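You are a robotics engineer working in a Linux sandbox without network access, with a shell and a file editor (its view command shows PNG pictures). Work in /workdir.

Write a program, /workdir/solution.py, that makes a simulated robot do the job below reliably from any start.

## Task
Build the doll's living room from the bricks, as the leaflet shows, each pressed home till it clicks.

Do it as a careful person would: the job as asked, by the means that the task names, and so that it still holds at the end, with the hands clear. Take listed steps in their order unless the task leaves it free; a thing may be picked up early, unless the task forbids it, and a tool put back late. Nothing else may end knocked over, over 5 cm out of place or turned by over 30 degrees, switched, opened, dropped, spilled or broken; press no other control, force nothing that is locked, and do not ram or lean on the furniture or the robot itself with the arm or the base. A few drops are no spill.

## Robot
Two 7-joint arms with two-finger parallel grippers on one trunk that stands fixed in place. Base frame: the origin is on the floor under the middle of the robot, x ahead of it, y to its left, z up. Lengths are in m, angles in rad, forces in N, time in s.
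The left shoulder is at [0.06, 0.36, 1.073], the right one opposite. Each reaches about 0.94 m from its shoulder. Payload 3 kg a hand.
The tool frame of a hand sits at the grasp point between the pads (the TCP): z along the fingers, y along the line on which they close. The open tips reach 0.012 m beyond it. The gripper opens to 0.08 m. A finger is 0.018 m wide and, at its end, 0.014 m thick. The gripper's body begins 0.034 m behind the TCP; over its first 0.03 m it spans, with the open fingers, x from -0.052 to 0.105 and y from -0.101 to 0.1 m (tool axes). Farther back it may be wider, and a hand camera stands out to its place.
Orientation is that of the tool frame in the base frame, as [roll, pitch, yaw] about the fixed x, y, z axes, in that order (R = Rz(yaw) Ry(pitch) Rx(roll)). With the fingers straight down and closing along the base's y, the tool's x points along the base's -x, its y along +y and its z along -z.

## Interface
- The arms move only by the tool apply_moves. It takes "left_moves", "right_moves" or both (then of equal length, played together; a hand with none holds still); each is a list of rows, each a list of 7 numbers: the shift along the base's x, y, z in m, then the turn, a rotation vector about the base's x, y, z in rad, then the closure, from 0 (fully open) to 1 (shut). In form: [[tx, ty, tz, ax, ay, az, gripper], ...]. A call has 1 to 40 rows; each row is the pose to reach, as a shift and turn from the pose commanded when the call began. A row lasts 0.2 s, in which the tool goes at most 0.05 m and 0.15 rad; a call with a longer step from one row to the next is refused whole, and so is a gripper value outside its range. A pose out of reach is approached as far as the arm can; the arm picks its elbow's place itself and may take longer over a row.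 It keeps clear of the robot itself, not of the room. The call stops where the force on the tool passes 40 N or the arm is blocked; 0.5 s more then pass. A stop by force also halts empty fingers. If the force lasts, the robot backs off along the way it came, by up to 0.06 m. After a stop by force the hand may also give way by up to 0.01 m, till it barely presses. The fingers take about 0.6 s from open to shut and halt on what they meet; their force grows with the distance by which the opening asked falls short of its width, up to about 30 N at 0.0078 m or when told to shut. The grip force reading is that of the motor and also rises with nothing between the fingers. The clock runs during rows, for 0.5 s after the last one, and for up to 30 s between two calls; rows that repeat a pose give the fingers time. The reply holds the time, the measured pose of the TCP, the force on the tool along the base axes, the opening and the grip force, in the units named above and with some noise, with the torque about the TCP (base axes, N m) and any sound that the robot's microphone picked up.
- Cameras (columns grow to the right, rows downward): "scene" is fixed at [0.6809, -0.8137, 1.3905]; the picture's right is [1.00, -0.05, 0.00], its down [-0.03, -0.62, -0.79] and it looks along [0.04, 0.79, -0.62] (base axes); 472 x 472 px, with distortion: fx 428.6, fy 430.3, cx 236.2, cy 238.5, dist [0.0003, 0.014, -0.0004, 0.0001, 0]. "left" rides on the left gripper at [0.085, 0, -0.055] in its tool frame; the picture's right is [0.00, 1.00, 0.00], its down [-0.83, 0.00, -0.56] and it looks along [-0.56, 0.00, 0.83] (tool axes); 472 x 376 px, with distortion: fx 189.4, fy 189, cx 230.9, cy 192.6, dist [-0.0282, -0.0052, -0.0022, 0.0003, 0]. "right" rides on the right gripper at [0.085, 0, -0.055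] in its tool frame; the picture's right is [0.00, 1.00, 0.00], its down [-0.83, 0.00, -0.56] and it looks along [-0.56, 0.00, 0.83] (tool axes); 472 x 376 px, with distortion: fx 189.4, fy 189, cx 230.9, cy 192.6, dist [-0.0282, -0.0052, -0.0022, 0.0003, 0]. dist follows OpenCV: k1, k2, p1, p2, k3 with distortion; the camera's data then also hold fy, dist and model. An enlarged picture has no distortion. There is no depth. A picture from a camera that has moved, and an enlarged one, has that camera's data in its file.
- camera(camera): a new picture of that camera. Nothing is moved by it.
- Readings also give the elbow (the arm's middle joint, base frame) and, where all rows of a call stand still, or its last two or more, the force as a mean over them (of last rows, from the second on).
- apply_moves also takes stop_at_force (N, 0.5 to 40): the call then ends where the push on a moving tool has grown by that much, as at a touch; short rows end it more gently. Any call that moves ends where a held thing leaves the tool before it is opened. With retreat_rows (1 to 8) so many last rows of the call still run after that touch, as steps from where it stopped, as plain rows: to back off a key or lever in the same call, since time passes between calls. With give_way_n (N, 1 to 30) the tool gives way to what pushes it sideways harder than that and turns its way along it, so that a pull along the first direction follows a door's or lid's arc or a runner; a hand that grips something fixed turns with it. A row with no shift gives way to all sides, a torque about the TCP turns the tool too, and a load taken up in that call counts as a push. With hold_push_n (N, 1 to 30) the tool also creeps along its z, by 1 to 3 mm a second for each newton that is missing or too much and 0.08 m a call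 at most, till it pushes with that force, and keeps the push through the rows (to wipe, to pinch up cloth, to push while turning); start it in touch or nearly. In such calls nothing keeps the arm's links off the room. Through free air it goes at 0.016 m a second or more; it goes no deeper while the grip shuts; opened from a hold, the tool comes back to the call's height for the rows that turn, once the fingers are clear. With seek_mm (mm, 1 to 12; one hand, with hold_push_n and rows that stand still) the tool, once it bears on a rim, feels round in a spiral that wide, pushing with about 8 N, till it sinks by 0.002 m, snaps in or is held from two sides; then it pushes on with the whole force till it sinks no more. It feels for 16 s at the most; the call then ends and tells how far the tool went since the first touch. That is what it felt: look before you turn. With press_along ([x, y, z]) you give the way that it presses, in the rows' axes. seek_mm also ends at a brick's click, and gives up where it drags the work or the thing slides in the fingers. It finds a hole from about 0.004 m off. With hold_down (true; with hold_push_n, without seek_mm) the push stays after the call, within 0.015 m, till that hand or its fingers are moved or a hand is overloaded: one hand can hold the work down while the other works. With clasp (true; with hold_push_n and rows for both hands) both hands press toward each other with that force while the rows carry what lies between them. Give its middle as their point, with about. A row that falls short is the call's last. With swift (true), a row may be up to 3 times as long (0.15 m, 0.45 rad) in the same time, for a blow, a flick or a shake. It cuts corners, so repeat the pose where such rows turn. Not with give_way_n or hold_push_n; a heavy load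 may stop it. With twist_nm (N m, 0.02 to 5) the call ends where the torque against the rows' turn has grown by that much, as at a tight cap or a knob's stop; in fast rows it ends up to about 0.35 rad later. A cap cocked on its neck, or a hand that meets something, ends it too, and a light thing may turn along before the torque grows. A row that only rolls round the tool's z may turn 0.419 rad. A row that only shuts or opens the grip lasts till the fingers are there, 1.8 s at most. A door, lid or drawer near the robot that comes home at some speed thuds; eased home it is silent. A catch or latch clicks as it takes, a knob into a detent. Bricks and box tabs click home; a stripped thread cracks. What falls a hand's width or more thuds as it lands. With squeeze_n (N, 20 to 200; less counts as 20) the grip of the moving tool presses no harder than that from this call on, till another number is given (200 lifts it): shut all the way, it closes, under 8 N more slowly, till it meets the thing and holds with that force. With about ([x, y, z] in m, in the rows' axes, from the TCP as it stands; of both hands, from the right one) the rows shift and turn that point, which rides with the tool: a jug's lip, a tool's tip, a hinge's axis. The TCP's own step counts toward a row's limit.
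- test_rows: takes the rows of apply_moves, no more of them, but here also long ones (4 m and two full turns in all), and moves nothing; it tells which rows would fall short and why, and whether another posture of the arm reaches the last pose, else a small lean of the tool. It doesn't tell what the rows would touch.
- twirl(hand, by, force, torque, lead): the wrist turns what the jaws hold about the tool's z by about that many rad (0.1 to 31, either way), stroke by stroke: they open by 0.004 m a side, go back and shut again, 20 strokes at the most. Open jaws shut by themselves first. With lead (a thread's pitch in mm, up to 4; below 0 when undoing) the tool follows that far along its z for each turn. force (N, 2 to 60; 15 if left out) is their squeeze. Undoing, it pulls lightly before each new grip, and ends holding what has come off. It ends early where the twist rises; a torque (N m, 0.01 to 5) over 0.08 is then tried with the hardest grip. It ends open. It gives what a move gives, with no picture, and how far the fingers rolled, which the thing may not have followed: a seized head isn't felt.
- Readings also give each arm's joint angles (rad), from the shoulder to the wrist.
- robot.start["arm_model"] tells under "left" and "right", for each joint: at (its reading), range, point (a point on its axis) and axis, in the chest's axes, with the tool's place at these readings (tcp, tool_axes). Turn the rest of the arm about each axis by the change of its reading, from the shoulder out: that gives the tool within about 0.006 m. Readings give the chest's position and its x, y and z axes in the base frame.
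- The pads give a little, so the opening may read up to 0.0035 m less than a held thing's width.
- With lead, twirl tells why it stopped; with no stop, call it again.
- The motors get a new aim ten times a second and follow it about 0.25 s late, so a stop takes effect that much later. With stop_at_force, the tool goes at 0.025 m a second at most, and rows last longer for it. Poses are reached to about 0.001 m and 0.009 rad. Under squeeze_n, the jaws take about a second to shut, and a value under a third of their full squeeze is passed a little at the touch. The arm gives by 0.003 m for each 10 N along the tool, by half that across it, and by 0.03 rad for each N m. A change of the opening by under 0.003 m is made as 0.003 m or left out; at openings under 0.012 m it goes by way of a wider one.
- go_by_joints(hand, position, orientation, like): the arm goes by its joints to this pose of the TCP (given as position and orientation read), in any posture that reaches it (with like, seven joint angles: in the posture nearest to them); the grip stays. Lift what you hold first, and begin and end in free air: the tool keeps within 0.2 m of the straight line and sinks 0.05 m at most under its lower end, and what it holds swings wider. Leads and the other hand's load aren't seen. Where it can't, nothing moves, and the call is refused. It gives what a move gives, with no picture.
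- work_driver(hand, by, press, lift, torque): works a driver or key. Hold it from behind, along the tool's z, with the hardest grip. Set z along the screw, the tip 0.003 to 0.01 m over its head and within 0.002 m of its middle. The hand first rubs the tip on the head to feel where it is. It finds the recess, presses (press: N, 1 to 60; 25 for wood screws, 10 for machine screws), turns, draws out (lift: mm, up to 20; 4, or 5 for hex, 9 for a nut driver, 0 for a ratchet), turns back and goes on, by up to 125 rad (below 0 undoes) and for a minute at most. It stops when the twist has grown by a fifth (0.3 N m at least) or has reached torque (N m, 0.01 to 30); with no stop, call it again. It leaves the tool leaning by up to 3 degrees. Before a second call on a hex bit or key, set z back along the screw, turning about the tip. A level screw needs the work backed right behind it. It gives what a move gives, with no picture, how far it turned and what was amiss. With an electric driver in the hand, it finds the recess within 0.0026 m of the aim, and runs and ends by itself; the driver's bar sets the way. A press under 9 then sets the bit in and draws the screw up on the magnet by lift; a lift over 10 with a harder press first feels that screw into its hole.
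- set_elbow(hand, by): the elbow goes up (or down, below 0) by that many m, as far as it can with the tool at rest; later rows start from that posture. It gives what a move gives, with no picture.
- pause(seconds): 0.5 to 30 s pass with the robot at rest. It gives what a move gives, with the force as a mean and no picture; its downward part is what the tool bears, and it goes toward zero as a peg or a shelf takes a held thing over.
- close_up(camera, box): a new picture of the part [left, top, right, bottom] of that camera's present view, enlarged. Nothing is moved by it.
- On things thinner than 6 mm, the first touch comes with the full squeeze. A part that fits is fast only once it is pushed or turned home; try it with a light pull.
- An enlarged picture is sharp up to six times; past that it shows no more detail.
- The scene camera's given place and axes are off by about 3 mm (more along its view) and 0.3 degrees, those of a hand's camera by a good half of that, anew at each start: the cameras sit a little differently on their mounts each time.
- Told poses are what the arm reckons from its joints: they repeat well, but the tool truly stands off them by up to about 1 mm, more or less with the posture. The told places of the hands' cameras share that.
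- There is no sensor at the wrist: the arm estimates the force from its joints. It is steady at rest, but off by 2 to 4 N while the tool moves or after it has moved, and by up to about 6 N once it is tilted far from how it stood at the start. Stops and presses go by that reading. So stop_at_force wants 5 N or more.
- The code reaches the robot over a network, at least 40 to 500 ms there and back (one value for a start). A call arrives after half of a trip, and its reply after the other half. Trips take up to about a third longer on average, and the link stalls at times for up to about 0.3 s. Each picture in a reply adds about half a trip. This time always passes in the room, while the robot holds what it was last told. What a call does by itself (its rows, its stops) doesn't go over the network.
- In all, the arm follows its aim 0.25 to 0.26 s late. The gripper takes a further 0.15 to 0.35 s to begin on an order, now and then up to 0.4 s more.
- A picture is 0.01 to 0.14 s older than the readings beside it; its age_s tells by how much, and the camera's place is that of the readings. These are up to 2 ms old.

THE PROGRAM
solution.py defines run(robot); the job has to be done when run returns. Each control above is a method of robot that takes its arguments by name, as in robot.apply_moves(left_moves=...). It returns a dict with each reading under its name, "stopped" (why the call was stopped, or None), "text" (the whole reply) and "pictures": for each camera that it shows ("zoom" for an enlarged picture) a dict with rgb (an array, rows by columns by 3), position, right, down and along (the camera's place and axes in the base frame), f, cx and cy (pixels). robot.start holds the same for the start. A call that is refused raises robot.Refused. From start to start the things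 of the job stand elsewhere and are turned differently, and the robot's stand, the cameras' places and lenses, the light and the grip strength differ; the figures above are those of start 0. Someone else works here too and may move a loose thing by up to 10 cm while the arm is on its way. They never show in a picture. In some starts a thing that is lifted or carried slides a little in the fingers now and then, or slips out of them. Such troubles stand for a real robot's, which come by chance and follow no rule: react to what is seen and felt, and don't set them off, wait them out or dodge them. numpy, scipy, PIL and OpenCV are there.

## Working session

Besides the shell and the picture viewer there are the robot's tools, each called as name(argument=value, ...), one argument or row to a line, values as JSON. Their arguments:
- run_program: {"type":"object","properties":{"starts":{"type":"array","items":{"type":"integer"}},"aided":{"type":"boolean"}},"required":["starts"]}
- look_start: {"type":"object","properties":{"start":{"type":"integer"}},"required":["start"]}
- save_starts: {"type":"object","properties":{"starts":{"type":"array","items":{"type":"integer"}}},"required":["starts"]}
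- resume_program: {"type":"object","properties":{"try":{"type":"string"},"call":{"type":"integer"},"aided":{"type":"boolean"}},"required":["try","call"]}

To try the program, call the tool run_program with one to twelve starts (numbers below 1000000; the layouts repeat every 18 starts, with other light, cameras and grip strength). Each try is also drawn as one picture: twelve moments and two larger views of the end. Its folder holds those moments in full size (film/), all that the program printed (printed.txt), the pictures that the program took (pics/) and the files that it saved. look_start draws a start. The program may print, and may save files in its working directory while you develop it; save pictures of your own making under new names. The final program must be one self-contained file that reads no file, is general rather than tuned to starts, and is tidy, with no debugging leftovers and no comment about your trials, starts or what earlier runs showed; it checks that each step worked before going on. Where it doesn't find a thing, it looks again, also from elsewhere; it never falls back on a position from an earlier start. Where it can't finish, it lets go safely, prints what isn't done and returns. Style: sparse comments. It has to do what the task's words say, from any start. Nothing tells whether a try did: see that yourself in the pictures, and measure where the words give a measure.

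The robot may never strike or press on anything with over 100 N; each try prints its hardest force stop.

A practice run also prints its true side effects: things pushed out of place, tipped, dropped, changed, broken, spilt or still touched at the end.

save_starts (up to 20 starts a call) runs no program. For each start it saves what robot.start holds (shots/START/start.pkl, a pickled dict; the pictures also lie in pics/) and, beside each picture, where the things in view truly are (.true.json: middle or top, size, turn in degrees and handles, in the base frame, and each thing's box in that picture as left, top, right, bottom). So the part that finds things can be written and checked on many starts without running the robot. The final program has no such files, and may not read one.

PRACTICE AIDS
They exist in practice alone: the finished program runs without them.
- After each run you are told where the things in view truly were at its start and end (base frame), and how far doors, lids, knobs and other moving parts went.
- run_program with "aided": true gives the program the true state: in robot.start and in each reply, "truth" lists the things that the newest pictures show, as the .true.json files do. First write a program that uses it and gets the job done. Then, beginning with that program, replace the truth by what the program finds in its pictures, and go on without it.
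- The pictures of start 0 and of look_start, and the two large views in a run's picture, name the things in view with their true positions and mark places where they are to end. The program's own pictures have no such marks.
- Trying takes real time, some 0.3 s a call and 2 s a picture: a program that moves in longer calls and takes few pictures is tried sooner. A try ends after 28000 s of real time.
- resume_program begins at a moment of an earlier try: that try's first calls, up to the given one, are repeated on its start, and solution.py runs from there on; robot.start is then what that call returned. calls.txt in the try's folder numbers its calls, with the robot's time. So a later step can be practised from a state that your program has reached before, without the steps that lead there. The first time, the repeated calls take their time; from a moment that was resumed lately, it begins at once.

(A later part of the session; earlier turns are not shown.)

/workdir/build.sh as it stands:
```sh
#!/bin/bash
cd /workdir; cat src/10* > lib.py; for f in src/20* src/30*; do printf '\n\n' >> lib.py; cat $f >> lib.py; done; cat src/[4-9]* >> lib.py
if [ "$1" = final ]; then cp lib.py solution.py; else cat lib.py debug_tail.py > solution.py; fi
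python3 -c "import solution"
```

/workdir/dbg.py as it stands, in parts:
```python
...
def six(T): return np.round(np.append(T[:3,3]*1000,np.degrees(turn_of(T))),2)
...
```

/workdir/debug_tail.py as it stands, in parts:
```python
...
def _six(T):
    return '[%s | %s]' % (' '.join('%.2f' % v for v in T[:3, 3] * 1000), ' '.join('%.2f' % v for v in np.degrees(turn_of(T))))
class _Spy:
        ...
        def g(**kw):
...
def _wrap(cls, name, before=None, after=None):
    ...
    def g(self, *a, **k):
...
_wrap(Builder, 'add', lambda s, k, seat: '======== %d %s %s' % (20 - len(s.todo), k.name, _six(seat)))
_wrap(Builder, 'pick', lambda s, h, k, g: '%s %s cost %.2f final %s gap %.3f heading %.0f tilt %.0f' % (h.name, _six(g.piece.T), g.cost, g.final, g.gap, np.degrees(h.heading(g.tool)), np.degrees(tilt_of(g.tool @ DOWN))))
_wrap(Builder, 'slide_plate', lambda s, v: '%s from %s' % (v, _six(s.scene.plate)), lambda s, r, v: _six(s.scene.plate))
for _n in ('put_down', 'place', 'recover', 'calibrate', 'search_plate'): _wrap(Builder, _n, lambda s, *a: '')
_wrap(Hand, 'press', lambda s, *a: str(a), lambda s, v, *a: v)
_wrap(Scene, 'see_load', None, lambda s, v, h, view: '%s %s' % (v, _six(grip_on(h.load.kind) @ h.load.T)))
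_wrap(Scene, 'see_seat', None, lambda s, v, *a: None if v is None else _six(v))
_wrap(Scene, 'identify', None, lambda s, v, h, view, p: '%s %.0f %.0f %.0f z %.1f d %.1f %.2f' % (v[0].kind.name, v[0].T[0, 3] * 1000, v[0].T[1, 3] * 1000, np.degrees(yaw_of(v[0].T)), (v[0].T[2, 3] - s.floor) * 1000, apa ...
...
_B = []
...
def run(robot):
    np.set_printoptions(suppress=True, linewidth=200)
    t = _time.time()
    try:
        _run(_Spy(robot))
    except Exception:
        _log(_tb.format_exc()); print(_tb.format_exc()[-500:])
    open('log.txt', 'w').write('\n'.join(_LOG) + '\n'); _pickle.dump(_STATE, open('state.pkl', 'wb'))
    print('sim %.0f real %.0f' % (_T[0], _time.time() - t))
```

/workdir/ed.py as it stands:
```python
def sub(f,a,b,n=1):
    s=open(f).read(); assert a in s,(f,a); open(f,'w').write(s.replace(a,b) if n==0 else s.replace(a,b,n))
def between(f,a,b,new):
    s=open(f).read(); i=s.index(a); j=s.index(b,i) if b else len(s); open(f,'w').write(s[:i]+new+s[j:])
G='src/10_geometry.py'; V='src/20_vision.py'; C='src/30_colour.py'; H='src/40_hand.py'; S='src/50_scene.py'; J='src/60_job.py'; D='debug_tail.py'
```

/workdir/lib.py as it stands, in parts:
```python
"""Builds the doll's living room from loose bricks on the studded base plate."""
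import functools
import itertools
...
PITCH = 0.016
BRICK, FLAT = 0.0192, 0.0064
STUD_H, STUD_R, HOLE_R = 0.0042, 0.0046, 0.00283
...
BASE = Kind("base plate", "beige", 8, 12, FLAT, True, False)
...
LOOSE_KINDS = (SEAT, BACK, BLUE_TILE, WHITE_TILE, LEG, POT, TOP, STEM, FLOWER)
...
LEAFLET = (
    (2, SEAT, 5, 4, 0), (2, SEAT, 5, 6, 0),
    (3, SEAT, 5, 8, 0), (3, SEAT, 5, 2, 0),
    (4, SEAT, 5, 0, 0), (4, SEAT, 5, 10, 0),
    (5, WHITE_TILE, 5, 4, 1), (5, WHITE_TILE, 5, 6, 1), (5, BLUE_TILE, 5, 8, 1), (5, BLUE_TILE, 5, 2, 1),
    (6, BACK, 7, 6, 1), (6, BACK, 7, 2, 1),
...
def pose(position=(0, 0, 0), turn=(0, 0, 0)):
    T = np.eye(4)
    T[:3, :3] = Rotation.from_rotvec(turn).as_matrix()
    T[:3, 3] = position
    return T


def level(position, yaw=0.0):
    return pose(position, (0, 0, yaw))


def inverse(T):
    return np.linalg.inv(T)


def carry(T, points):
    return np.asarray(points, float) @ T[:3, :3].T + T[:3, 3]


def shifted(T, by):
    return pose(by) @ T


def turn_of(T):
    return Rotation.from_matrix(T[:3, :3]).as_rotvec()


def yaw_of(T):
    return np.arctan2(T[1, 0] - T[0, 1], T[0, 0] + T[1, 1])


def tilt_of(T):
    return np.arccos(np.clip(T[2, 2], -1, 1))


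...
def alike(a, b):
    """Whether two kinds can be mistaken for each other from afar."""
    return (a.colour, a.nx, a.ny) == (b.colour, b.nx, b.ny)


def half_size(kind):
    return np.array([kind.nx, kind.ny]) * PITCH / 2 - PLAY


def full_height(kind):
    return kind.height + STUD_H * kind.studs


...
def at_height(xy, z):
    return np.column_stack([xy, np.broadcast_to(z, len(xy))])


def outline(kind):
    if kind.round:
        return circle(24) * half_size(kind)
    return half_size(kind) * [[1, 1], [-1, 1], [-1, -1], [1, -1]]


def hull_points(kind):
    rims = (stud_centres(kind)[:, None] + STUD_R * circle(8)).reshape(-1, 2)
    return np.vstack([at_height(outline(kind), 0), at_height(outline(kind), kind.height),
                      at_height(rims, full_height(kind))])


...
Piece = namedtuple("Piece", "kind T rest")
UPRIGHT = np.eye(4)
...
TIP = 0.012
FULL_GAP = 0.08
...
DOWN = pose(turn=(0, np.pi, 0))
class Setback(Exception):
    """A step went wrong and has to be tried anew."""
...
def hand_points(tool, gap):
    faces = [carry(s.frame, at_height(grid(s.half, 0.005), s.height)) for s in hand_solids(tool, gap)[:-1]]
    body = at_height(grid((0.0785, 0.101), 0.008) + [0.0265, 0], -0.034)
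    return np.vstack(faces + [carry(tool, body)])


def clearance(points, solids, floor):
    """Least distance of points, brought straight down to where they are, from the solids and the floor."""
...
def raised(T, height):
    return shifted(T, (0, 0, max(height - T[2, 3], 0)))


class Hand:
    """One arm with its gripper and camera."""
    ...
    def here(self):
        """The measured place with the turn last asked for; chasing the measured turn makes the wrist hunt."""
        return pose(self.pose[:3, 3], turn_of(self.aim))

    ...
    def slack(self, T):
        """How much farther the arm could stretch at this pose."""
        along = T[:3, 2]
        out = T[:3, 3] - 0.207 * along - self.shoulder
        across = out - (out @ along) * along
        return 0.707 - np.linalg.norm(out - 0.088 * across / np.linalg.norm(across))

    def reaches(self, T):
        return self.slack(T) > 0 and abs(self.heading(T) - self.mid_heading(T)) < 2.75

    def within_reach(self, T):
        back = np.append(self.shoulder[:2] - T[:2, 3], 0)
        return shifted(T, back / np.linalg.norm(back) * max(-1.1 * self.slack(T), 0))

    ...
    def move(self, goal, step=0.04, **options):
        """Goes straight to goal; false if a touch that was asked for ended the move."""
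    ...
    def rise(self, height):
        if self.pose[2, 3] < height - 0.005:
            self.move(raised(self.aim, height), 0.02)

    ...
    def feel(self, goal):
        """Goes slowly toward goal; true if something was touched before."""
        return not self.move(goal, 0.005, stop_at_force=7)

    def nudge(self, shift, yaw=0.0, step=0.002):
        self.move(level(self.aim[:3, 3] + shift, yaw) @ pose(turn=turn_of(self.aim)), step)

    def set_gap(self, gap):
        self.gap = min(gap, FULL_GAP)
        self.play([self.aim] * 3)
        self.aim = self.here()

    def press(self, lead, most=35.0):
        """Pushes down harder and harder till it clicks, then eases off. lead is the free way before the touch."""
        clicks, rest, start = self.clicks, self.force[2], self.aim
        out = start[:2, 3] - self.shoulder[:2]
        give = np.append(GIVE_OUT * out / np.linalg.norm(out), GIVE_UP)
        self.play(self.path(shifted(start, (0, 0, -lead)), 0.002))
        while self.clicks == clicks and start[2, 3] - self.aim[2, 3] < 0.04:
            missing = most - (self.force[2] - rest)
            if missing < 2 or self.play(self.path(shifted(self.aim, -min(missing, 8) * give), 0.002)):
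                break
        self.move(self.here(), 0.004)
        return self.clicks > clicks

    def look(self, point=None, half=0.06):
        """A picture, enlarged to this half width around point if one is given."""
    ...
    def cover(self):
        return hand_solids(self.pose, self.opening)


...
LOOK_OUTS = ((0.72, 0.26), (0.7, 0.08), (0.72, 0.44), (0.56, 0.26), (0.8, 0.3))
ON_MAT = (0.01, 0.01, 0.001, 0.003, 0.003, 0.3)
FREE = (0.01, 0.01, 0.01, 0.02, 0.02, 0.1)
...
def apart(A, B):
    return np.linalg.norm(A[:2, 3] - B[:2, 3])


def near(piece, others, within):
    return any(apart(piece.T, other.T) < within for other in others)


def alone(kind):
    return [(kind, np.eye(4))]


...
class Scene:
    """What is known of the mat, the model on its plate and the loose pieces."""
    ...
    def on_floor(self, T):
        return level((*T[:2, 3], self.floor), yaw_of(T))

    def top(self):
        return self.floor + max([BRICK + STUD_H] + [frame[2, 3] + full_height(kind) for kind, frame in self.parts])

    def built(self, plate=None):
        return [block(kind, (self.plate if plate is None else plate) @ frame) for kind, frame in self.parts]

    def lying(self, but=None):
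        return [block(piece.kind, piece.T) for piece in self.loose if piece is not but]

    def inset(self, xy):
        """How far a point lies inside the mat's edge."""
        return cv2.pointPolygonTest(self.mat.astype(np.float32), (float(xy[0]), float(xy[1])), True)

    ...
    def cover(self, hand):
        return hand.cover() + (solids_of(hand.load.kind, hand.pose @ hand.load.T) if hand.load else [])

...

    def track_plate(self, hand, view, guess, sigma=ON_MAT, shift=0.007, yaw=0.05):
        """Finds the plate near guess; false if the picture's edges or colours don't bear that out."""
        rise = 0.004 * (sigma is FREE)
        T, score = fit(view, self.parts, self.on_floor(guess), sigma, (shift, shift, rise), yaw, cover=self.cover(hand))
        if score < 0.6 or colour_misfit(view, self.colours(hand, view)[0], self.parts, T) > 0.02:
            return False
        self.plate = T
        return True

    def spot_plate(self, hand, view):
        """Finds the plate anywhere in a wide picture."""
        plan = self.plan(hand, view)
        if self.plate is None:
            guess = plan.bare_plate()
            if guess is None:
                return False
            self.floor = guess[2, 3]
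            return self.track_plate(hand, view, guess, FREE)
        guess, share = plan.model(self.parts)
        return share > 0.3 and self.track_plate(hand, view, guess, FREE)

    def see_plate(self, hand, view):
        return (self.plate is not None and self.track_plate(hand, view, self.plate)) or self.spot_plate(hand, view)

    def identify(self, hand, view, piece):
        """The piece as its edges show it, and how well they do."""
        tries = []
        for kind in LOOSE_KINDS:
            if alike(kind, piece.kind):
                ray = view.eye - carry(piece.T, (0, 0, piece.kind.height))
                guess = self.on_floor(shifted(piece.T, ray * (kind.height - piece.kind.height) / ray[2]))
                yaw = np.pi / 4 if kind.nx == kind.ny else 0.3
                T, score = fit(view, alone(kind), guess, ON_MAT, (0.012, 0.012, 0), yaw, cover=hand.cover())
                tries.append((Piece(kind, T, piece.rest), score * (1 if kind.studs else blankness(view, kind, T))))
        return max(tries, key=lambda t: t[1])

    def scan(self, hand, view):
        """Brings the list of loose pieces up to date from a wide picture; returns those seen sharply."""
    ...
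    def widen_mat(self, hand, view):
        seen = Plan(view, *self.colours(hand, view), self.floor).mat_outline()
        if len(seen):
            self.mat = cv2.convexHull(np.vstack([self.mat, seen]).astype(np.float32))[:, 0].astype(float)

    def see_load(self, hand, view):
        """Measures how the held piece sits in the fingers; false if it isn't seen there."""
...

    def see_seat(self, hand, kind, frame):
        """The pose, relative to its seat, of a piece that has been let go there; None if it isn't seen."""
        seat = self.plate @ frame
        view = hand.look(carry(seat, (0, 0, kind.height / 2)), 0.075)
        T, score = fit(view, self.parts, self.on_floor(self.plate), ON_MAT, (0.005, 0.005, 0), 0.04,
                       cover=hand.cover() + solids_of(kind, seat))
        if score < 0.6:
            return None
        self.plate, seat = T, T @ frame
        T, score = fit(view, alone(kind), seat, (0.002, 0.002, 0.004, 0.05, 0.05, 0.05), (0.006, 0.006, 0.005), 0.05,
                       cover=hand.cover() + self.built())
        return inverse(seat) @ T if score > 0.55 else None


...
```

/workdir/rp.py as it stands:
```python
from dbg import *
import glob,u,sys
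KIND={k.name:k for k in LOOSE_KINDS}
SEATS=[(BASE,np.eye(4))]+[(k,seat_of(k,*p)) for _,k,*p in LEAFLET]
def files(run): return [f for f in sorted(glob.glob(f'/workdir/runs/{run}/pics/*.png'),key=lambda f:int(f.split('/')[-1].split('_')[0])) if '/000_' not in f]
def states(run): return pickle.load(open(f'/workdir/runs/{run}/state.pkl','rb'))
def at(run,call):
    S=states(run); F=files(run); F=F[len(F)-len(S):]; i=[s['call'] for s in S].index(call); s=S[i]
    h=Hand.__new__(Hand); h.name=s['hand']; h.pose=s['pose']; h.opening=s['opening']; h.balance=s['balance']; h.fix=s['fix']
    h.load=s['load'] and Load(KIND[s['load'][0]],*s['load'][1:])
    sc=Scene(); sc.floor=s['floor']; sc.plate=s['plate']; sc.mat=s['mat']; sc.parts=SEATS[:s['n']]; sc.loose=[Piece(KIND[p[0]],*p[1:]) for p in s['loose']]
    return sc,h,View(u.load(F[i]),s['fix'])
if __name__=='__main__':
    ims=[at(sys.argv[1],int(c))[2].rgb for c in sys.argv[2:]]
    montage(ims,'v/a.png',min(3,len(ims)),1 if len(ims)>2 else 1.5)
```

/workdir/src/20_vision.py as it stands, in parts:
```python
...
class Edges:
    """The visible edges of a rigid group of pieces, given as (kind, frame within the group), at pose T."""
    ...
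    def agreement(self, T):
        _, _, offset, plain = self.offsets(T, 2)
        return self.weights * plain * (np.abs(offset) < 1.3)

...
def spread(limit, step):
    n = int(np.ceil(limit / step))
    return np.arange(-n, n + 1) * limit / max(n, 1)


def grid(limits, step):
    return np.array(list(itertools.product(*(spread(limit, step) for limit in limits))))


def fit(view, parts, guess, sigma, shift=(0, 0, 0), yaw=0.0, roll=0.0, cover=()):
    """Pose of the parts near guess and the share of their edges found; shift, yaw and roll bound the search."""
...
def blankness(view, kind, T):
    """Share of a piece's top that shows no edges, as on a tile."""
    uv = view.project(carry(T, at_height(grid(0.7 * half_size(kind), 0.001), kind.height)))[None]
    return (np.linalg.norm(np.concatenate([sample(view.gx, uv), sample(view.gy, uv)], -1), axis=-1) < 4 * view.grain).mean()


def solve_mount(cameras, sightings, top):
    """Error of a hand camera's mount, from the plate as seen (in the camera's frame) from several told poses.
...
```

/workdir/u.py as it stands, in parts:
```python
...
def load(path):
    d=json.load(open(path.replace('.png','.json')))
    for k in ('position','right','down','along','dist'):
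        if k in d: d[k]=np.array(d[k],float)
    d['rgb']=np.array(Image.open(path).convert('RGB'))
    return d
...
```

```bash
cd /workdir && python3 - <<'E'
from ed import *
sub(V,'< 4 * view.grain).mean()','< 0.05).mean()')
sub(S,'''        tries = []
        for kind in LOOSE_KINDS:
            if alike(kind, piece.kind):
                ray = view.eye - carry(piece.T, (0, 0, piece.kind.height))
                guess = self.on_floor(shifted(piece.T, ray * (kind.height - piece.kind.height) / ray[2]))
                yaw = np.pi / 4 if kind.nx == kind.ny else 0.3
                T, score = fit(view, alone(kind), guess, ON_MAT, (0.012, 0.012, 0), yaw, cover=hand.cover())
                tries.append((Piece(kind, T, piece.rest), score * (1 if kind.studs else blankness(view, kind, T))))
''','''        kinds, tries = [kind for kind in LOOSE_KINDS if alike(kind, piece.kind)], []
        for kind in kinds:
            ray = view.eye - carry(piece.T, (0, 0, piece.kind.height))
            guess = self.on_floor(shifted(piece.T, ray * (kind.height - piece.kind.height) / ray[2]))
            yaw = np.pi / 4 if kind.nx == kind.ny else 0.3
            T, score = fit(view, alone(kind), guess, ON_MAT, (0.012, 0.012, 0), yaw, cover=hand.cover())
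            if len(kinds) > 1 and not kind.studs:
                score *= blankness(view, kind, T) ** 2
            tries.append((Piece(kind, T, piece.rest), score))
''')
sub(S,'sigma=ON_MAT, shift=0.007, yaw=0.05):','sigma=ON_MAT, shift=0.007, yaw=0.05, least=0.6):')
sub(S,'if score < 0.6 or colour_misfit','if score < least or colour_misfit')
sub(S,'''        if score < 0.6:
            return None
        self.plate, seat''','''        if score < 0.7:
            raise Setback("the base plate is not seen plainly")
        self.plate, seat''')
sub(S,'return inverse(seat) @ T if score > 0.55 else None','return inverse(seat) @ T if score > 0.65 else None')
sub(S,'''    def see_seat(''','''    def unseen_parts(self, hand, view):
        """The built pieces that should show in this picture and don't."""
        edges = Edges(view, self.parts, self.plate, hand.cover())
        found, due = (np.bincount(edges.owners, w, len(self.parts)) for w in (edges.agreement(self.plate), edges.weights))
        return [kind for (kind, _), a, b in zip(self.parts, found, due) if b > 20 and a < 0.35 * b]

    def see_seat(''')
sub(H,'def press(self, lead, most=35.0):','def press(self, lead, most):')
sub(H,'''        self.move(self.here(), 0.004)
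        return self.clicks > clicks
''','''        self.move(self.here(), 0.004)
''')
E
cat > src/60_job.py <<'E'


LEANS = np.radians([0, 12, 22, 32, 42])
SPREAD = 0.066
HOVER = STUD_H + 0.0015
Grasp = namedtuple("Grasp", "cost hand piece tool width gap final")
Load = namedtuple("Load", "kind T width")
Seating = namedtuple("Seating", "hand frame clicks")


def seat_of(kind, row, column, bricks):
    return pose(((row + (kind.nx - BASE.nx) / 2) * PITCH, ((BASE.ny - kind.ny) / 2 - column) * PITCH, FLAT + bricks * BRICK))


def tips_at(position, heading, lean=0.0):
    """The tool's pose with the lowest edge of its fingertips at the height of position."""
    return level(np.add(position, (0, 0, TIP * np.cos(lean) + 0.009 * np.sin(lean))), heading) @ DOWN @ pose(turn=(0, lean, 0))


def grip_on(kind, lean=0.0):
    """The tool's pose in the frame of a piece that it grips across the piece's x."""
    return tips_at((0, 0, 0.0025 if kind.height == FLAT else 0.008), -np.pi / 2, lean)


def quarter_turn(quarters):
    return level((0, 0, 0), quarters * np.pi / 2)


def upright(position, heading):
    return level(position, heading) @ DOWN


class Builder:
    def __init__(self, robot):
        self.hands = [Hand(robot, "left"), Hand(robot, "right")]
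        self.scene = Scene()
        self.todo = [(kind, seat_of(kind, *place)) for _, kind, *place in LEAFLET]
        self.active = None
        self.seating = None
        self.pulled = np.zeros(3)

    # Getting about

    def safe_height(self, hand):
        below = hand.pose[2, 3] - carry(hand.pose @ hand.load.T, hull_points(hand.load.kind))[:, 2].min() if hand.load else 0
        return self.scene.top() + max(below, TIP) + 0.012

    def travel(self, hand, goal, above=None):
        """Takes the hand to goal, or to so much over the safe height above it."""
        if self.active not in (None, hand):
            self.park(self.active)
        self.active = hand
        hand.travel(goal if above is None else raised(goal, self.safe_height(hand) + above), self.safe_height(hand))

    def park(self, hand):
        hand.gap = 0 if hand.load else FULL_GAP
        hand.travel(upright((0.6, 0.42 * hand.side, self.scene.floor + 0.24), hand.heading(hand.aim)), self.safe_height(hand))

    def look_outs(self, hands):
        for (x, y), hand in itertools.product(LOOK_OUTS, hands):
            self.travel(hand, hand.within_reach(upright((x, y * hand.side, self.scene.floor + 0.23), 0)))
            yield hand, hand.look()

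    def search_plate(self, hand):
        if not any(self.scene.spot_plate(*sight) for sight in self.look_outs([hand])):
            raise Setback("the base plate is not to be seen")

    def take_stock(self, hand, view):
        """Brings plate and pieces up to date from a wide picture."""
        if not self.scene.see_plate(hand, view):
            self.search_plate(hand)
        self.scene.scan(hand, view)

    # Before building

    def survey(self, hand):
        if self.scene.plate is None:
            self.search_plate(hand)
        _, view = next(self.look_outs([hand]))
        self.scene.widen_mat(hand, view)
        self.scene.scan(hand, view)

    def calibrate(self, hand):
        """Measures the camera's mount on the plate, from three sides and by touch."""
        scene = self.scene
        self.make_reachable(hand, *next(job for job in self.todo if job[1][1, 3] * hand.side > 0))
        cameras, sightings = [], []
        for heading in (-np.pi, -np.pi / 2, 0):
            place = scene.plate[:3, 3] + (-0.01, 0.02 * hand.side, 0.12)
            self.travel(hand, hand.within_reach(upright(place, heading * hand.side)))
            view = hand.look(scene.plate[:3, 3], 0.13)
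            if not scene.track_plate(hand, view, scene.plate, FREE):
                raise Setback("the base plate has moved")
            cameras.append(view.told)
            sightings.append(inverse(view.frame) @ scene.plate)
        _, spot = self.contact([hand], np.zeros(3))
        floor = scene.plate[2, 3] + self.touch_studs(hand, scene.plate @ spot)
        hand.rise(self.safe_height(hand))
        fix, misfit = solve_mount(cameras, sightings, floor)
        if misfit > 3.5:
            raise Setback("the views of the base plate disagree")
        hand.fix, scene.floor = fix, floor

    # Sliding the plate

    def serves(self, plate, hand, kind, seat):
        """Whether this hand can press the piece home with the plate there."""
        return hand.slack(plate @ seat @ grip_on(kind)) > 0 and self.scene.inset((plate @ seat)[:2, 3]) > 0.016

    def likely_hand(self, kind, seat):
        sides = {np.sign(p.T[1, 3] - self.scene.plate[1, 3]) for p in self.scene.loose if p.kind == kind}
        side = sides.pop() if len(sides) == 1 else np.sign(seat[1, 3])
        return self.hands[0 if side > 0 else 1]

    def in_the_way(self, shift):
        """The loose pieces that the plate would come too near on this slide."""
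        rim = carry(self.scene.plate, at_height(grid(half_size(BASE), 0.008), 0))
        swept = np.vstack([rim + share * shift for share in (0.5, 1)])
        return [piece for piece, solid in zip(self.scene.loose, self.scene.lying())
                if clearance(swept, [solid], -1) < np.clip(clearance(rim, [solid], -1) - 0.002, 0.004, 0.012)]

    def make_reachable(self, hand, kind, seat):
        """Slides the plate, if it has to, to where this piece and as many of the next as can be are in reach."""
        scene = self.scene
        jobs = [(hand, kind, seat)] + [(self.likely_hand(*job), *job) for job in self.todo[1:]]

        def worth(shift):
            corners = [shifted(scene.plate, shift + 0.004 * np.array(d)) for d in ((1, 1, 0), (1, -1, 0), (-1, 0, 0))]
            served = itertools.takewhile(lambda job: all(self.serves(plate, *job) for plate in corners), jobs)
            return len(list(served)) - 20 * np.linalg.norm(shift + self.pulled)

        for _ in range(5):
            if self.serves(scene.plate, hand, kind, seat):
                return
            shifts = [s for s in grid((0.22, 0.15, 0), 0.01) if self.serves(shifted(scene.plate, s), hand, kind, seat)
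                      and scene.inset((scene.plate[:3, 3] + s)[:2]) > 0.022]
            if not shifts:
                break
            shift = next((s for s in sorted(shifts, key=worth, reverse=True) if not self.in_the_way(s)), None)
            if shift is None:
                self.clear_away(self.in_the_way(min(shifts, key=np.linalg.norm)))
            else:
                self.slide_plate(shift)
        raise Setback("the base plate can't be brought within reach")

    def contact(self, hands, shift):
        """A hand and its pose, in the plate's frame, with the spread fingers on free studs and able to follow shift."""
        scene, options = self.scene, []
        for hand, along, across, heading, lean in itertools.product(
                hands, spread(0.032, 0.032), spread(0.048, PITCH), (0, np.pi), LEANS[:-1]):
            spot = tips_at((along, across, full_height(BASE)), heading, lean)
            tool = scene.on_floor(scene.plate) @ spot
            if all(hand.reaches(T) and scene.inset(T[:2, 3]) > 0.016 for T in (tool, shifted(tool, shift))):
                turn = abs(hand.heading(tool) - hand.heading(hand.pose))
                options.append((20 * abs(across) + 40 * abs(along) + 12 * lean + 0.1 * turn + 0.5 * (hand is not self.active), hand, spot))
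        for _, hand, spot in sorted(options, key=lambda option: option[0]):
            points = hand_points(scene.on_floor(scene.plate) @ spot, SPREAD)
            if clearance(points, scene.built()[1:] + scene.lying(), -1) > 0.004:
                return hand, spot
        raise Setback("the base plate is out of reach")

    def touch_studs(self, hand, tool):
        """Sets the spread fingers on the plate's studs; returns how much higher than expected they are felt."""
        hand.gap = SPREAD
        self.travel(hand, tool, 0)
        if not hand.feel(shifted(tool, (0, 0, -0.009))) or abs(hand.pose[2, 3] - tool[2, 3]) > 0.007:
            raise Setback("the base plate is not felt where it was seen")
        return hand.pose[2, 3] - tool[2, 3] - 0.0003

    def slide_plate(self, shift):
        scene = self.scene
        hand, spot = self.contact(self.hands, shift)
        goal = shifted(scene.plate, shift)
        self.watch_plate(hand, spot)
        shift = (goal - scene.plate)[:3, 3] * (1, 1, 0)
        self.touch_studs(hand, scene.plate @ spot)
        hand.move(shifted(hand.aim, shift), 0.008, hold_push_n=6, press_along=[0, 0, -1])
        hand.rise(self.safe_height(hand))
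        scene.plate = goal
        self.pulled += shift
        self.watch_plate(hand, spot)

    def watch_plate(self, hand, spot):
        """Finds the plate from above a spot on it."""
        expected = self.scene.plate
        hand.gap = SPREAD
        self.travel(hand, self.scene.on_floor(expected) @ spot, 0.03)
        self.take_stock(hand, hand.look())
        if apart(expected, self.scene.plate) > 0.015:
            raise Setback("the base plate has moved")

    # Fetching a piece

    def best_grasp(self, hand, piece):
        kind, others = piece.kind, self.scene.built() + self.scene.lying(but=piece)
        others = [solid for solid in others if apart(solid.frame, piece.T) < 0.3]
        grasps = []
        for quarters, lean, spare in itertools.product(range(4), LEANS, (0.008, 0.004)):
            T = level(piece.T[:3, 3], yaw_of(piece.T)) @ quarter_turn(quarters)
            tool, width = T @ grip_on(kind, lean), 2 * half_size(kind)[quarters % 2]
            if width + 2 * spare > FULL_GAP or not hand.reaches(tool):
                continue
            room = clearance(hand_points(tool, width + 2 * spare), others, self.scene.floor)
            if room > 0.001:
                square = quarters % 2 == 0 or kind.nx == kind.ny
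                final = square and lean == 0
                cost = (3 * (not final) + 2 * lean + 150 * (0.008 - spare) + 300 * max(0.004 - room, 0)
                        + 0.1 * abs(hand.heading(tool) + hand.side * np.pi / 2) + 0.05 * abs(hand.heading(tool) - hand.heading(hand.pose)))
                grasps.append(Grasp(cost, hand, piece._replace(T=T if square else piece.T), tool, width, width + 2 * spare, final))
        return min(grasps, key=lambda grasp: grasp.cost, default=None)

    def grasps(self, pieces):
        return list(filter(None, (self.best_grasp(hand, piece) for piece in pieces for hand in self.hands)))

    def choose(self, kind, seat):
        """The handiest grasp of a piece of this kind, looking around if none is known."""
        scene, sights = self.scene, self.look_outs(self.hands)

        def cost(grasp):
            across = grasp.hand.side * (grasp.tool[1, 3] - scene.plate[1, 3]) < 0
            return (grasp.cost + 20 * (grasp.piece.kind != kind) + 6 * (grasp.hand.side * seat[1, 3] < 0) + 4 * across
                    + apart(grasp.tool, scene.plate))

        while True:
            known = [piece for piece in scene.loose if alike(piece.kind, kind)]
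            grasps = self.grasps(known)
            if grasps:
                return min(grasps, key=cost)
            hand, view = next(sights, (None, None))
            if hand is None:
                break
            scene.widen_mat(hand, view)
            scene.see_plate(hand, view)
            scene.scan(hand, view)
        if known:
            self.clear_away([piece for piece in scene.loose if piece.kind != kind and near(piece, known, 0.08)])
        raise Setback(f"no {kind.name} is to be had")

    def pick(self, kind, grasp):
        """Looks again from close above, then takes the piece; returns the grasp as it was made."""
        hand = grasp.hand
        for _ in range(3):
            hand.gap = grasp.gap
            self.travel(hand, raised(grasp.tool, grasp.tool[2, 3] + 0.055), 0)
            seen = [p for p in self.scene.scan(hand, hand.look()) if p.kind == kind]
            piece = min(seen, key=lambda p: apart(p.T, grasp.piece.T), default=None)
            if piece is None or apart(piece.T, grasp.piece.T) > 0.02:
                self.scene.loose = [p for p in self.scene.loose if p.kind != kind or apart(p.T, grasp.piece.T) > 0.02]
                raise Setback(f"the {kind.name} is no longer there")
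            grasp = self.best_grasp(hand, piece)
            if grasp is None:
                raise Setback(f"the {kind.name} can't be gripped")
            if np.linalg.norm(turn_of(grasp.tool @ inverse(hand.pose))) < 0.35:
                break
        hand.gap = grasp.gap
        hand.move(raised(grasp.tool, grasp.piece.T[2, 3] + BRICK + STUD_H + TIP + 0.008), 0.02)
        if hand.feel(grasp.tool):
            raise Setback("the fingers met something on the way down")
        self.grip(hand, Load(kind, inverse(grasp.tool) @ grasp.piece.T, grasp.width))
        self.scene.loose = [p for p in self.scene.loose if p is not piece]
        return grasp

    def grip(self, hand, load):
        gap = hand.gap
        hand.set_gap(0)
        if not -0.004 < hand.opening - load.width < 0.002:
            hand.set_gap(gap)
            raise Setback(f"the grip on the {load.kind.name} missed")
        hand.load = load

    def release(self, hand):
        hand.set_gap(hand.load.width + 0.008)
        hand.load = None

    def free_spot(self, hand):
        """A place on the mat near the hand where its load can be put down and taken up again upright."""
        scene, (kind, held, width) = self.scene, hand.load
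        now = scene.on_floor(hand.pose @ held)
        others = scene.built() + scene.lying()
        radius = np.linalg.norm(half_size(kind))
        rim = at_height(np.vstack([outline(kind), outline(kind) / 2 + np.roll(outline(kind), 1, 0) / 2, [(0, 0)]]), 0)
        for room, offset in itertools.product((0.03, 0.02, 0.008), sorted(grid((0.36, 0.36, 0), 0.012), key=np.linalg.norm)):
            T = shifted(now, offset)
            if scene.inset(T[:2, 3]) < radius or hand.slack(T @ grip_on(kind)) < 0.01 or not hand.reaches(T @ inverse(held)):
                continue
            points = carry(T, rim)
            if (clearance(points, others, -1) > room and clearance(points, scene.built(), -1) > 2.5 * room
                    and clearance(hand_points(T @ inverse(held), width + 0.01), others, -1) > 0.004):
                return T
        raise Setback("there is no free place on the mat")

    def put_down(self, hand):
        for _ in range(3):
            self.travel(hand, self.free_spot(hand) @ inverse(hand.load.T), 0.02)
            view = hand.look()
            self.scene.see_load(hand, view)
            self.scene.scan(hand, view)
            T = self.free_spot(hand)
            if apart(T, hand.pose @ hand.load.T) < 0.03:
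                break
        kind, tool = hand.load.kind, T @ inverse(hand.load.T)
        self.travel(hand, tool, 0)
        hand.feel(shifted(tool, (0, 0, -0.002)))
        self.release(hand)
        self.scene.loose.append(Piece(kind, T, UPRIGHT))
        hand.rise(self.safe_height(hand))

    def clear_away(self, pieces):
        """Carries one of these pieces to a free place."""
        grasp = min(self.grasps(pieces), key=lambda grasp: grasp.cost, default=None)
        if grasp is None:
            raise Setback("what is in the way can't be gripped")
        self.pick(grasp.piece.kind, grasp)
        self.put_down(grasp.hand)

    def fetch(self, kind, seat):
        """Returns a hand that holds the piece upright and can reach its seat."""
        for _ in range(4):
            grasp = self.choose(kind, seat)
            if grasp.final:
                self.make_reachable(grasp.hand, kind, seat)
            if self.pick(kind, grasp).final and grasp.final:
                return grasp.hand
            self.put_down(grasp.hand)
        raise Setback(f"the {kind.name} can't be gripped upright")

    # Pressing it home

    def way_round(self, hand, seat):
        """Of the turns that look the same, the one with room for the fingers and the camera on the hand's own side."""
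        kind, held, width = hand.load
        options = []
        for quarters in range(0, 4, 1 if kind.nx == kind.ny else 2):
            turned = seat @ quarter_turn(quarters)
            tool = self.scene.plate @ shifted(turned, (0, 0, STUD_H)) @ inverse(held)
            room = clearance(hand_points(tool, width + 0.008), self.scene.built() + self.scene.lying(), -1)
            turn = abs(hand.heading(tool) + hand.side * np.pi / 2)
            options.append((turn + 10 * (room < 0.001) + 20 * (not hand.reaches(tool)), turned))
        return min(options, key=lambda option: option[0])[1]

    def aside(self, kind, seat):
        """A small shift that keeps a piece off its neighbours on the way down."""
        shift = np.zeros(3)
        for other, frame in self.scene.parts:
            between = seat[:3, 3] - frame[:3, 3]
            gaps = np.abs(between[:2]) - half_size(kind) - half_size(other)
            if abs(between[2]) < 0.001 and gaps.min() < -0.002 < gaps.max() < 0.002:
                shift[gaps.argmax()] = 0.0018 * np.sign(between[gaps.argmax()])
        return shift

    def hovering(self, hand, frame, aside=(0, 0, 0)):
        return self.scene.plate @ shifted(frame, np.add(aside, (0, 0, HOVER))) @ inverse(hand.load.T)

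    def check_load(self, hand, view):
        kind = hand.load.kind
        if not self.scene.see_load(hand, view):
            raise Setback(f"the {kind.name} is not seen in the fingers")
        slid = grip_on(kind) @ hand.load.T
        if abs(slid[1, 3]) > 0.007 or abs(slid[2, 3]) > 0.3 * kind.height or tilt_of(slid) > 0.12:
            raise Setback(f"the {kind.name} has slid in the fingers")

    def bring(self, hand, seat):
        """Carries the piece to just over its studs; returns the seat, turned as the piece will go on."""
        scene, kind = self.scene, hand.load.kind
        frame, aside = self.way_round(hand, seat), self.aside(kind, seat)
        self.travel(hand, self.hovering(hand, frame, aside), 0)
        view, expected = hand.look(), scene.plate
        self.check_load(hand, view)
        if not scene.see_plate(hand, view) or apart(expected, scene.plate) > 0.008:
            raise Setback("the base plate has moved")
        self.travel(hand, self.hovering(hand, frame, aside), 0)
        if hand.feel(self.hovering(hand, frame, aside)):
            raise Setback(f"the {kind.name} met something on the way down")
        return frame

    def line_up(self, hand, frame):
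        """Sets the piece square over its studs by close pictures; returns how high it then hangs."""
        scene, kind = self.scene, hand.load.kind
        for allowed in np.linspace(0.0004, 0.0011, 10):
            view = hand.look(carry(hand.pose @ hand.load.T, (0, 0, kind.height / 2)), 0.07)
            self.check_load(hand, view)
            if not scene.track_plate(hand, view, scene.plate, shift=0.003, yaw=0.02, least=0.75):
                raise Setback("the base plate is not seen plainly")
            seat = scene.plate @ frame
            off = inverse(seat) @ hand.pose @ hand.load.T
            askew = abs(yaw_of(off)) > 0.006 + allowed / 0.1
            if tilt_of(off) > 0.035:
                hand.move(shifted(self.hovering(hand, frame), (0, 0, 0.001)), 0.002)
            elif askew or np.linalg.norm(off[:2, 3]) > allowed:
                shift = (0, 0, HOVER) - off[:3, 3]
                hand.nudge(seat[:3, :3] @ (shift * (1, 1, abs(shift[2]) > 0.0009)), -yaw_of(off) * askew)
            else:
                return off[2, 3]
        raise Setback(f"the {kind.name} can't be lined up")

    def set_on(self, hand, seat):
        frame = self.bring(hand, seat)
        height = self.line_up(hand, frame)
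        self.seating = Seating(hand, frame, hand.clicks)
        # Under a tile the fingertips come down on the studs beside it, so it is pressed home from on top.
        hand.press(height - 0.0028, 35 if hand.load.kind.studs else 18)
        self.release(hand)

    def inspect(self, hand, kind, frame):
        """The pose of the piece relative to its seat, or None if it isn't seen there from two sides."""
        for turn, height in ((0, 0.03), (0.7, 0.05)):
            tool = self.scene.plate @ frame @ level((0, 0, height), turn * hand.side) @ grip_on(kind)
            hand.rise(tool[2, 3])
            hand.gap = max(hand.gap, 0.04)
            if apart(tool, hand.pose) > 0.02 or turn:
                self.travel(hand, tool)
            elif hand.opening < 0.01:
                hand.set_gap(hand.gap)
            off = self.scene.see_seat(hand, kind, frame)
            if off is not None:
                return off
        return None

    def press_top(self, hand, kind, frame):
        hand.set_gap(0)
        hand.move(self.scene.plate @ frame @ tips_at((0, 0, full_height(kind) + 0.007), -np.pi / 2), 0.01)
        hand.press(0.004, 38)

    def take_off(self, hand, kind, T):
        width = 2 * half_size(kind)[0]
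        tool = level(T[:3, 3], yaw_of(T)) @ grip_on(kind)
        hand.gap = width + 0.008
        hand.move(raised(tool, hand.pose[2, 3]), 0.01)
        hand.feel(tool)
        self.grip(hand, Load(kind, inverse(hand.pose) @ T, width))

    def make_fast(self, kind, seat):
        """Sees that the piece that was set on is home, presses it on top if not, and takes it off if it sits wrong."""
        hand, frame, clicks = self.seating
        for presses_left in (2, 1, 0):
            off = self.inspect(hand, kind, frame)
            centred = off is not None and np.linalg.norm(off[:2, 3]) < 0.0016
            sunk = centred and off[2, 3] < 0.0012
            if not (centred and presses_left) or (sunk and hand.clicks > clicks):
                break
            self.press_top(hand, kind, frame)
        if hand.clicks == clicks and not sunk:
            if off is not None:
                self.take_off(hand, kind, self.scene.plate @ frame @ off)
            self.seating = None
            raise Setback(f"the {kind.name} did not go home")
        self.seating = None
        self.scene.parts.append((kind, seat))

    def add(self, kind, seat):
        if self.seating is None:
            self.set_on(self.fetch(kind, seat), seat)
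        self.make_fast(kind, seat)

    # The whole job

    def recover(self):
        """Gets clear, looks at how things stand and empties the hand."""
        hand = self.active
        if hand.load and (self.seating or hand.opening < hand.load.width - 0.005):
            self.release(hand)
        hand.rise(self.safe_height(hand))
        hand.move(hand.within_reach(raised(hand.aim, self.scene.floor + 0.15)), 0.02)
        if self.scene.plate is not None and len(self.scene.mat):
            self.take_stock(hand, hand.look())
        if hand.load:
            self.put_down(hand)

    def persist(self, step, *arguments):
        """Does a step, starting it anew after each setback."""
        for attempt in range(1, ATTEMPTS + 1):
            try:
                if attempt > 1:
                    self.recover()
                return step(*arguments)
            except Setback as setback:
                if attempt == ATTEMPTS:
                    raise
                print("trying again:", setback)

    def check_model(self):
        scene, hand = self.scene, self.active
        hand.gap = FULL_GAP
        self.travel(hand, hand.within_reach(upright(scene.plate[:3, 3] + (-0.01, 0, 0.14), 0)))
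        view = hand.look(scene.plate[:3, 3], 0.13)
        if not scene.track_plate(hand, view, scene.plate):
            raise Setback("the model is not seen where it was built")
        for kind in scene.unseen_parts(hand, view):
            print("not seen in its place:", kind.name)

    def build(self):
        for hand in self.hands:
            self.park(hand)
        for step, hand in itertools.product((self.survey, self.calibrate), self.hands):
            self.persist(step, hand)
        while self.todo:
            self.persist(self.add, *self.todo[0])
            self.todo.pop(0)
        self.persist(self.check_model)
        if np.linalg.norm(self.pulled) > 0.035 and not self.in_the_way(-self.pulled):
            self.slide_plate(-self.pulled)

    def withdraw(self):
        """Leaves the hands empty and clear, as far as that can be done."""
        for hand in self.hands:
            for step in ([self.recover] if hand.load else []) + [functools.partial(self.park, hand)]:
                try:
                    step()
                except (Setback, hand.robot.Refused) as trouble:
                    print("while withdrawing:", trouble)


def run(robot):
    builder = Builder(robot)
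    try:
        builder.build()
    except (Setback, robot.Refused) as trouble:
        print("stopped:", trouble)
    finally:
        builder.withdraw()
    if builder.todo:
        print(f"not built: the last {len(builder.todo)} pieces of the leaflet, from the {builder.todo[0][0].name} on")
    else:
        print("the living room is built")
E
python3 - <<'E'
from ed import *
sub(J,'HOVER = STUD_H + 0.0015\n','HOVER = STUD_H + 0.0015\nATTEMPTS = 8\n')
sub(D,"lambda s, h, k, g: '%s %s cost %.2f final %s gap %.3f heading %.0f tilt %.0f' % (h.name, _six(g.piece.T), g.cost, g.final, g.gap, np.degrees(h.heading(g.tool))","lambda s, k, g: '%s %s cost %.2f final %s gap %.3f heading %.0f tilt %.0f' % (g.hand.name, _six(g.piece.T), g.cost, g.final, g.gap, np.degrees(g.hand.heading(g.tool))")
sub(D,"('put_down', 'place', 'recover', 'calibrate', 'search_plate')","('put_down', 'set_on', 'recover', 'calibrate', 'search_plate', 'take_off', 'clear_away', 'make_fast', 'check_model', 'survey', 'withdraw')")
sub(D,"_wrap(Scene, 'see_seat'","""_wrap(Builder, 'line_up', None, lambda s, v, h, f: 'off ' + _six(inverse(s.scene.plate @ f) @ h.pose @ h.load.T))
_wrap(Builder, 'contact', None, lambda s, v, *a: v[0].name + _six(v[1] @ DOWN))
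_wrap(Scene, 'see_seat'""")
sub(D,"    open('log.txt'","    print('clicks', sum(h.clicks for h in _B[0].hands), 'pulled', _B[0].pulled.round(3))\n    open('log.txt'")
E
./build.sh && echo ok
```

```text
ok
```

```bash
cd /workdir && python3 - <<'E'
from ed import *
between(J,'    def search_plate(self, hand):','    def calibrate(','''    def find_plate(self, sights):
        """The first of these pictures that shows the plate."""
        for hand, view in sights:
            if self.scene.see_plate(hand, view):
                return view
        raise Setback("the base plate is not to be seen")

    def take_stock(self, hand):
        """Brings plate and pieces up to date, from here if the plate shows."""
        self.scene.scan(hand, self.find_plate(itertools.chain([(hand, hand.look())], self.look_outs([hand]))))

    # Before building

    def survey(self, hand):
        view = self.find_plate(self.look_outs([hand]))
        self.scene.widen_mat(hand, view)
        self.scene.scan(hand, view)

''')
sub(J,'self.take_stock(hand, hand.look())','self.take_stock(hand)',0)
sub(J,'        if self.scene.plate is not None and len(self.scene.mat):\n','        if len(self.scene.mat):\n')
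sub(J,'floor = scene.plate[2, 3] + self.touch_studs(hand, scene.plate @ spot)','floor = scene.plate[2, 3] + self.touch_studs(hand, level(scene.plate[:3, 3], yaw_of(scene.plate)) @ spot)')
sub(J,'        self.touch_studs(hand, scene.plate @ spot)','        self.touch_studs(hand, scene.on_floor(scene.plate) @ spot)')
sub(J,'abs(slid[2, 3]) > 0.3 * kind.height','abs(slid[2, 3]) > 0.0013 + 0.2 * kind.height')
between(J,'    def pick(self, kind, grasp):','    def grip(','''    def pick(self, kind, grasp):
        """Looks again from close above, then takes the piece; returns the grasp as it was made."""
        hand, scene = grasp.hand, self.scene
        for height in (0.055, 0.08, 0.04, 0.1):
            hand.gap = grasp.gap
            self.travel(hand, shifted(grasp.tool, (0, 0, height)), 0)
            sharp = scene.scan(hand, hand.look())
            there = [piece for piece in scene.loose if piece.kind == kind and apart(piece.T, grasp.piece.T) < 0.02]
            if not there:
                break
            if near(there[0], sharp, 0.001):
                grasp = self.best_grasp(hand, there[0])
                if grasp is None:
                    raise Setback(f"the {kind.name} can't be gripped")
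                if np.linalg.norm(turn_of(grasp.tool @ inverse(hand.pose))) < 0.35:
                    self.take(grasp)
                    scene.forget(grasp.piece)
                    return grasp
        scene.forget(grasp.piece, kind)
        raise Setback(f"the {kind.name} is no longer there")

    def take(self, grasp):
        hand = grasp.hand
        hand.gap = grasp.gap
        hand.move(raised(grasp.tool, grasp.piece.T[2, 3] + BRICK + STUD_H + TIP + 0.008), 0.02)
        if hand.feel(grasp.tool):
            raise Setback("the fingers met something on the way down")
        self.grip(hand, Load(grasp.piece.kind, inverse(grasp.tool) @ grasp.piece.T, grasp.width))

''')
sub(J,'scene.forget(grasp.piece)','scene.forget(kind, grasp.piece.T)')
sub(J,'scene.forget(grasp.piece, kind)','scene.forget(kind, grasp.piece.T)')
sub(S,'    def inset(self, xy):','''    def forget(self, kind, T):
        self.loose = [piece for piece in self.loose if piece.kind != kind or apart(piece.T, T) > 0.014]

    def inset(self, xy):''')
sub(S,'''            self.floor = guess[2, 3]
            return self.track_plate(hand, view, guess, FREE)
''','''            self.floor = guess[2, 3]
            if self.track_plate(hand, view, guess, FREE):
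                self.floor = self.plate[2, 3]
            return self.plate is not None
''')
sub(J,'''        self.persist(self.check_model)
        if np.linalg.norm(self.pulled) > 0.035 and not self.in_the_way(-self.pulled):
            self.slide_plate(-self.pulled)
''','''        if np.linalg.norm(self.pulled) > 0.035 and not self.in_the_way(-self.pulled):
            with contextlib.suppress(Setback):
                self.slide_plate(-self.pulled)
        self.persist(self.check_model)
''')
sub(G,'import functools','import contextlib\nimport functools')
sub(D,"'search_plate', ","'take_stock', ")
E
./build.sh && python3 - <<'E'
from rp import *
# dry checks of the planner on a logged state
sc,h,v=at('010_start0',29)
import pickle
st=pickle.load(open('shots/0/start.pkl','rb'))
class R: start=st
b=Builder(R); b.scene=sc; sc.widen_mat(h,v); sc.scan(h,v); b.active=b.hands[0]
t=time.time(); print(b.contact(b.hands,np.array([-0.06,0.03,0]))[1].round(3),time.time()-t)
b.slide_plate=lambda s:(print('slide',s),setattr(sc,'plate',shifted(sc.plate,s)))
t=time.time(); b.make_reachable(b.hands[0],*b.todo[0]); print(time.time()-t)
sc.plate=level((0.865,0.0,sc.floor)); hand,spot=b.contact(b.hands,np.array([-0.16,0.0,0])); print(hand.name,six(spot@DOWN))
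t=time.time(); b.make_reachable(b.hands[0],*b.todo[0]); print(time.time()-t)
g=b.choose(*b.todo[0]); print(g.cost,g.hand.name,six(g.tool),time.time()-t)
E
```

```text
[[-1.     0.     0.     0.   ]
 [ 0.     1.     0.     0.   ]
 [-0.     0.    -1.     0.023]
 [ 0.     0.     0.     1.   ]] 0.021883487701416016
slide [-0.06  0.03  0.  ]
0.11967611312866211
left [-32.    16.    25.1  -34.35   0.   176.69]
slide [-0.17  0.02  0.  ]
0.12455034255981445
0.17952865654198152 left [792.95 347.66 766.25 -13.44 179.5    0.  ] 0.3141062259674072
```

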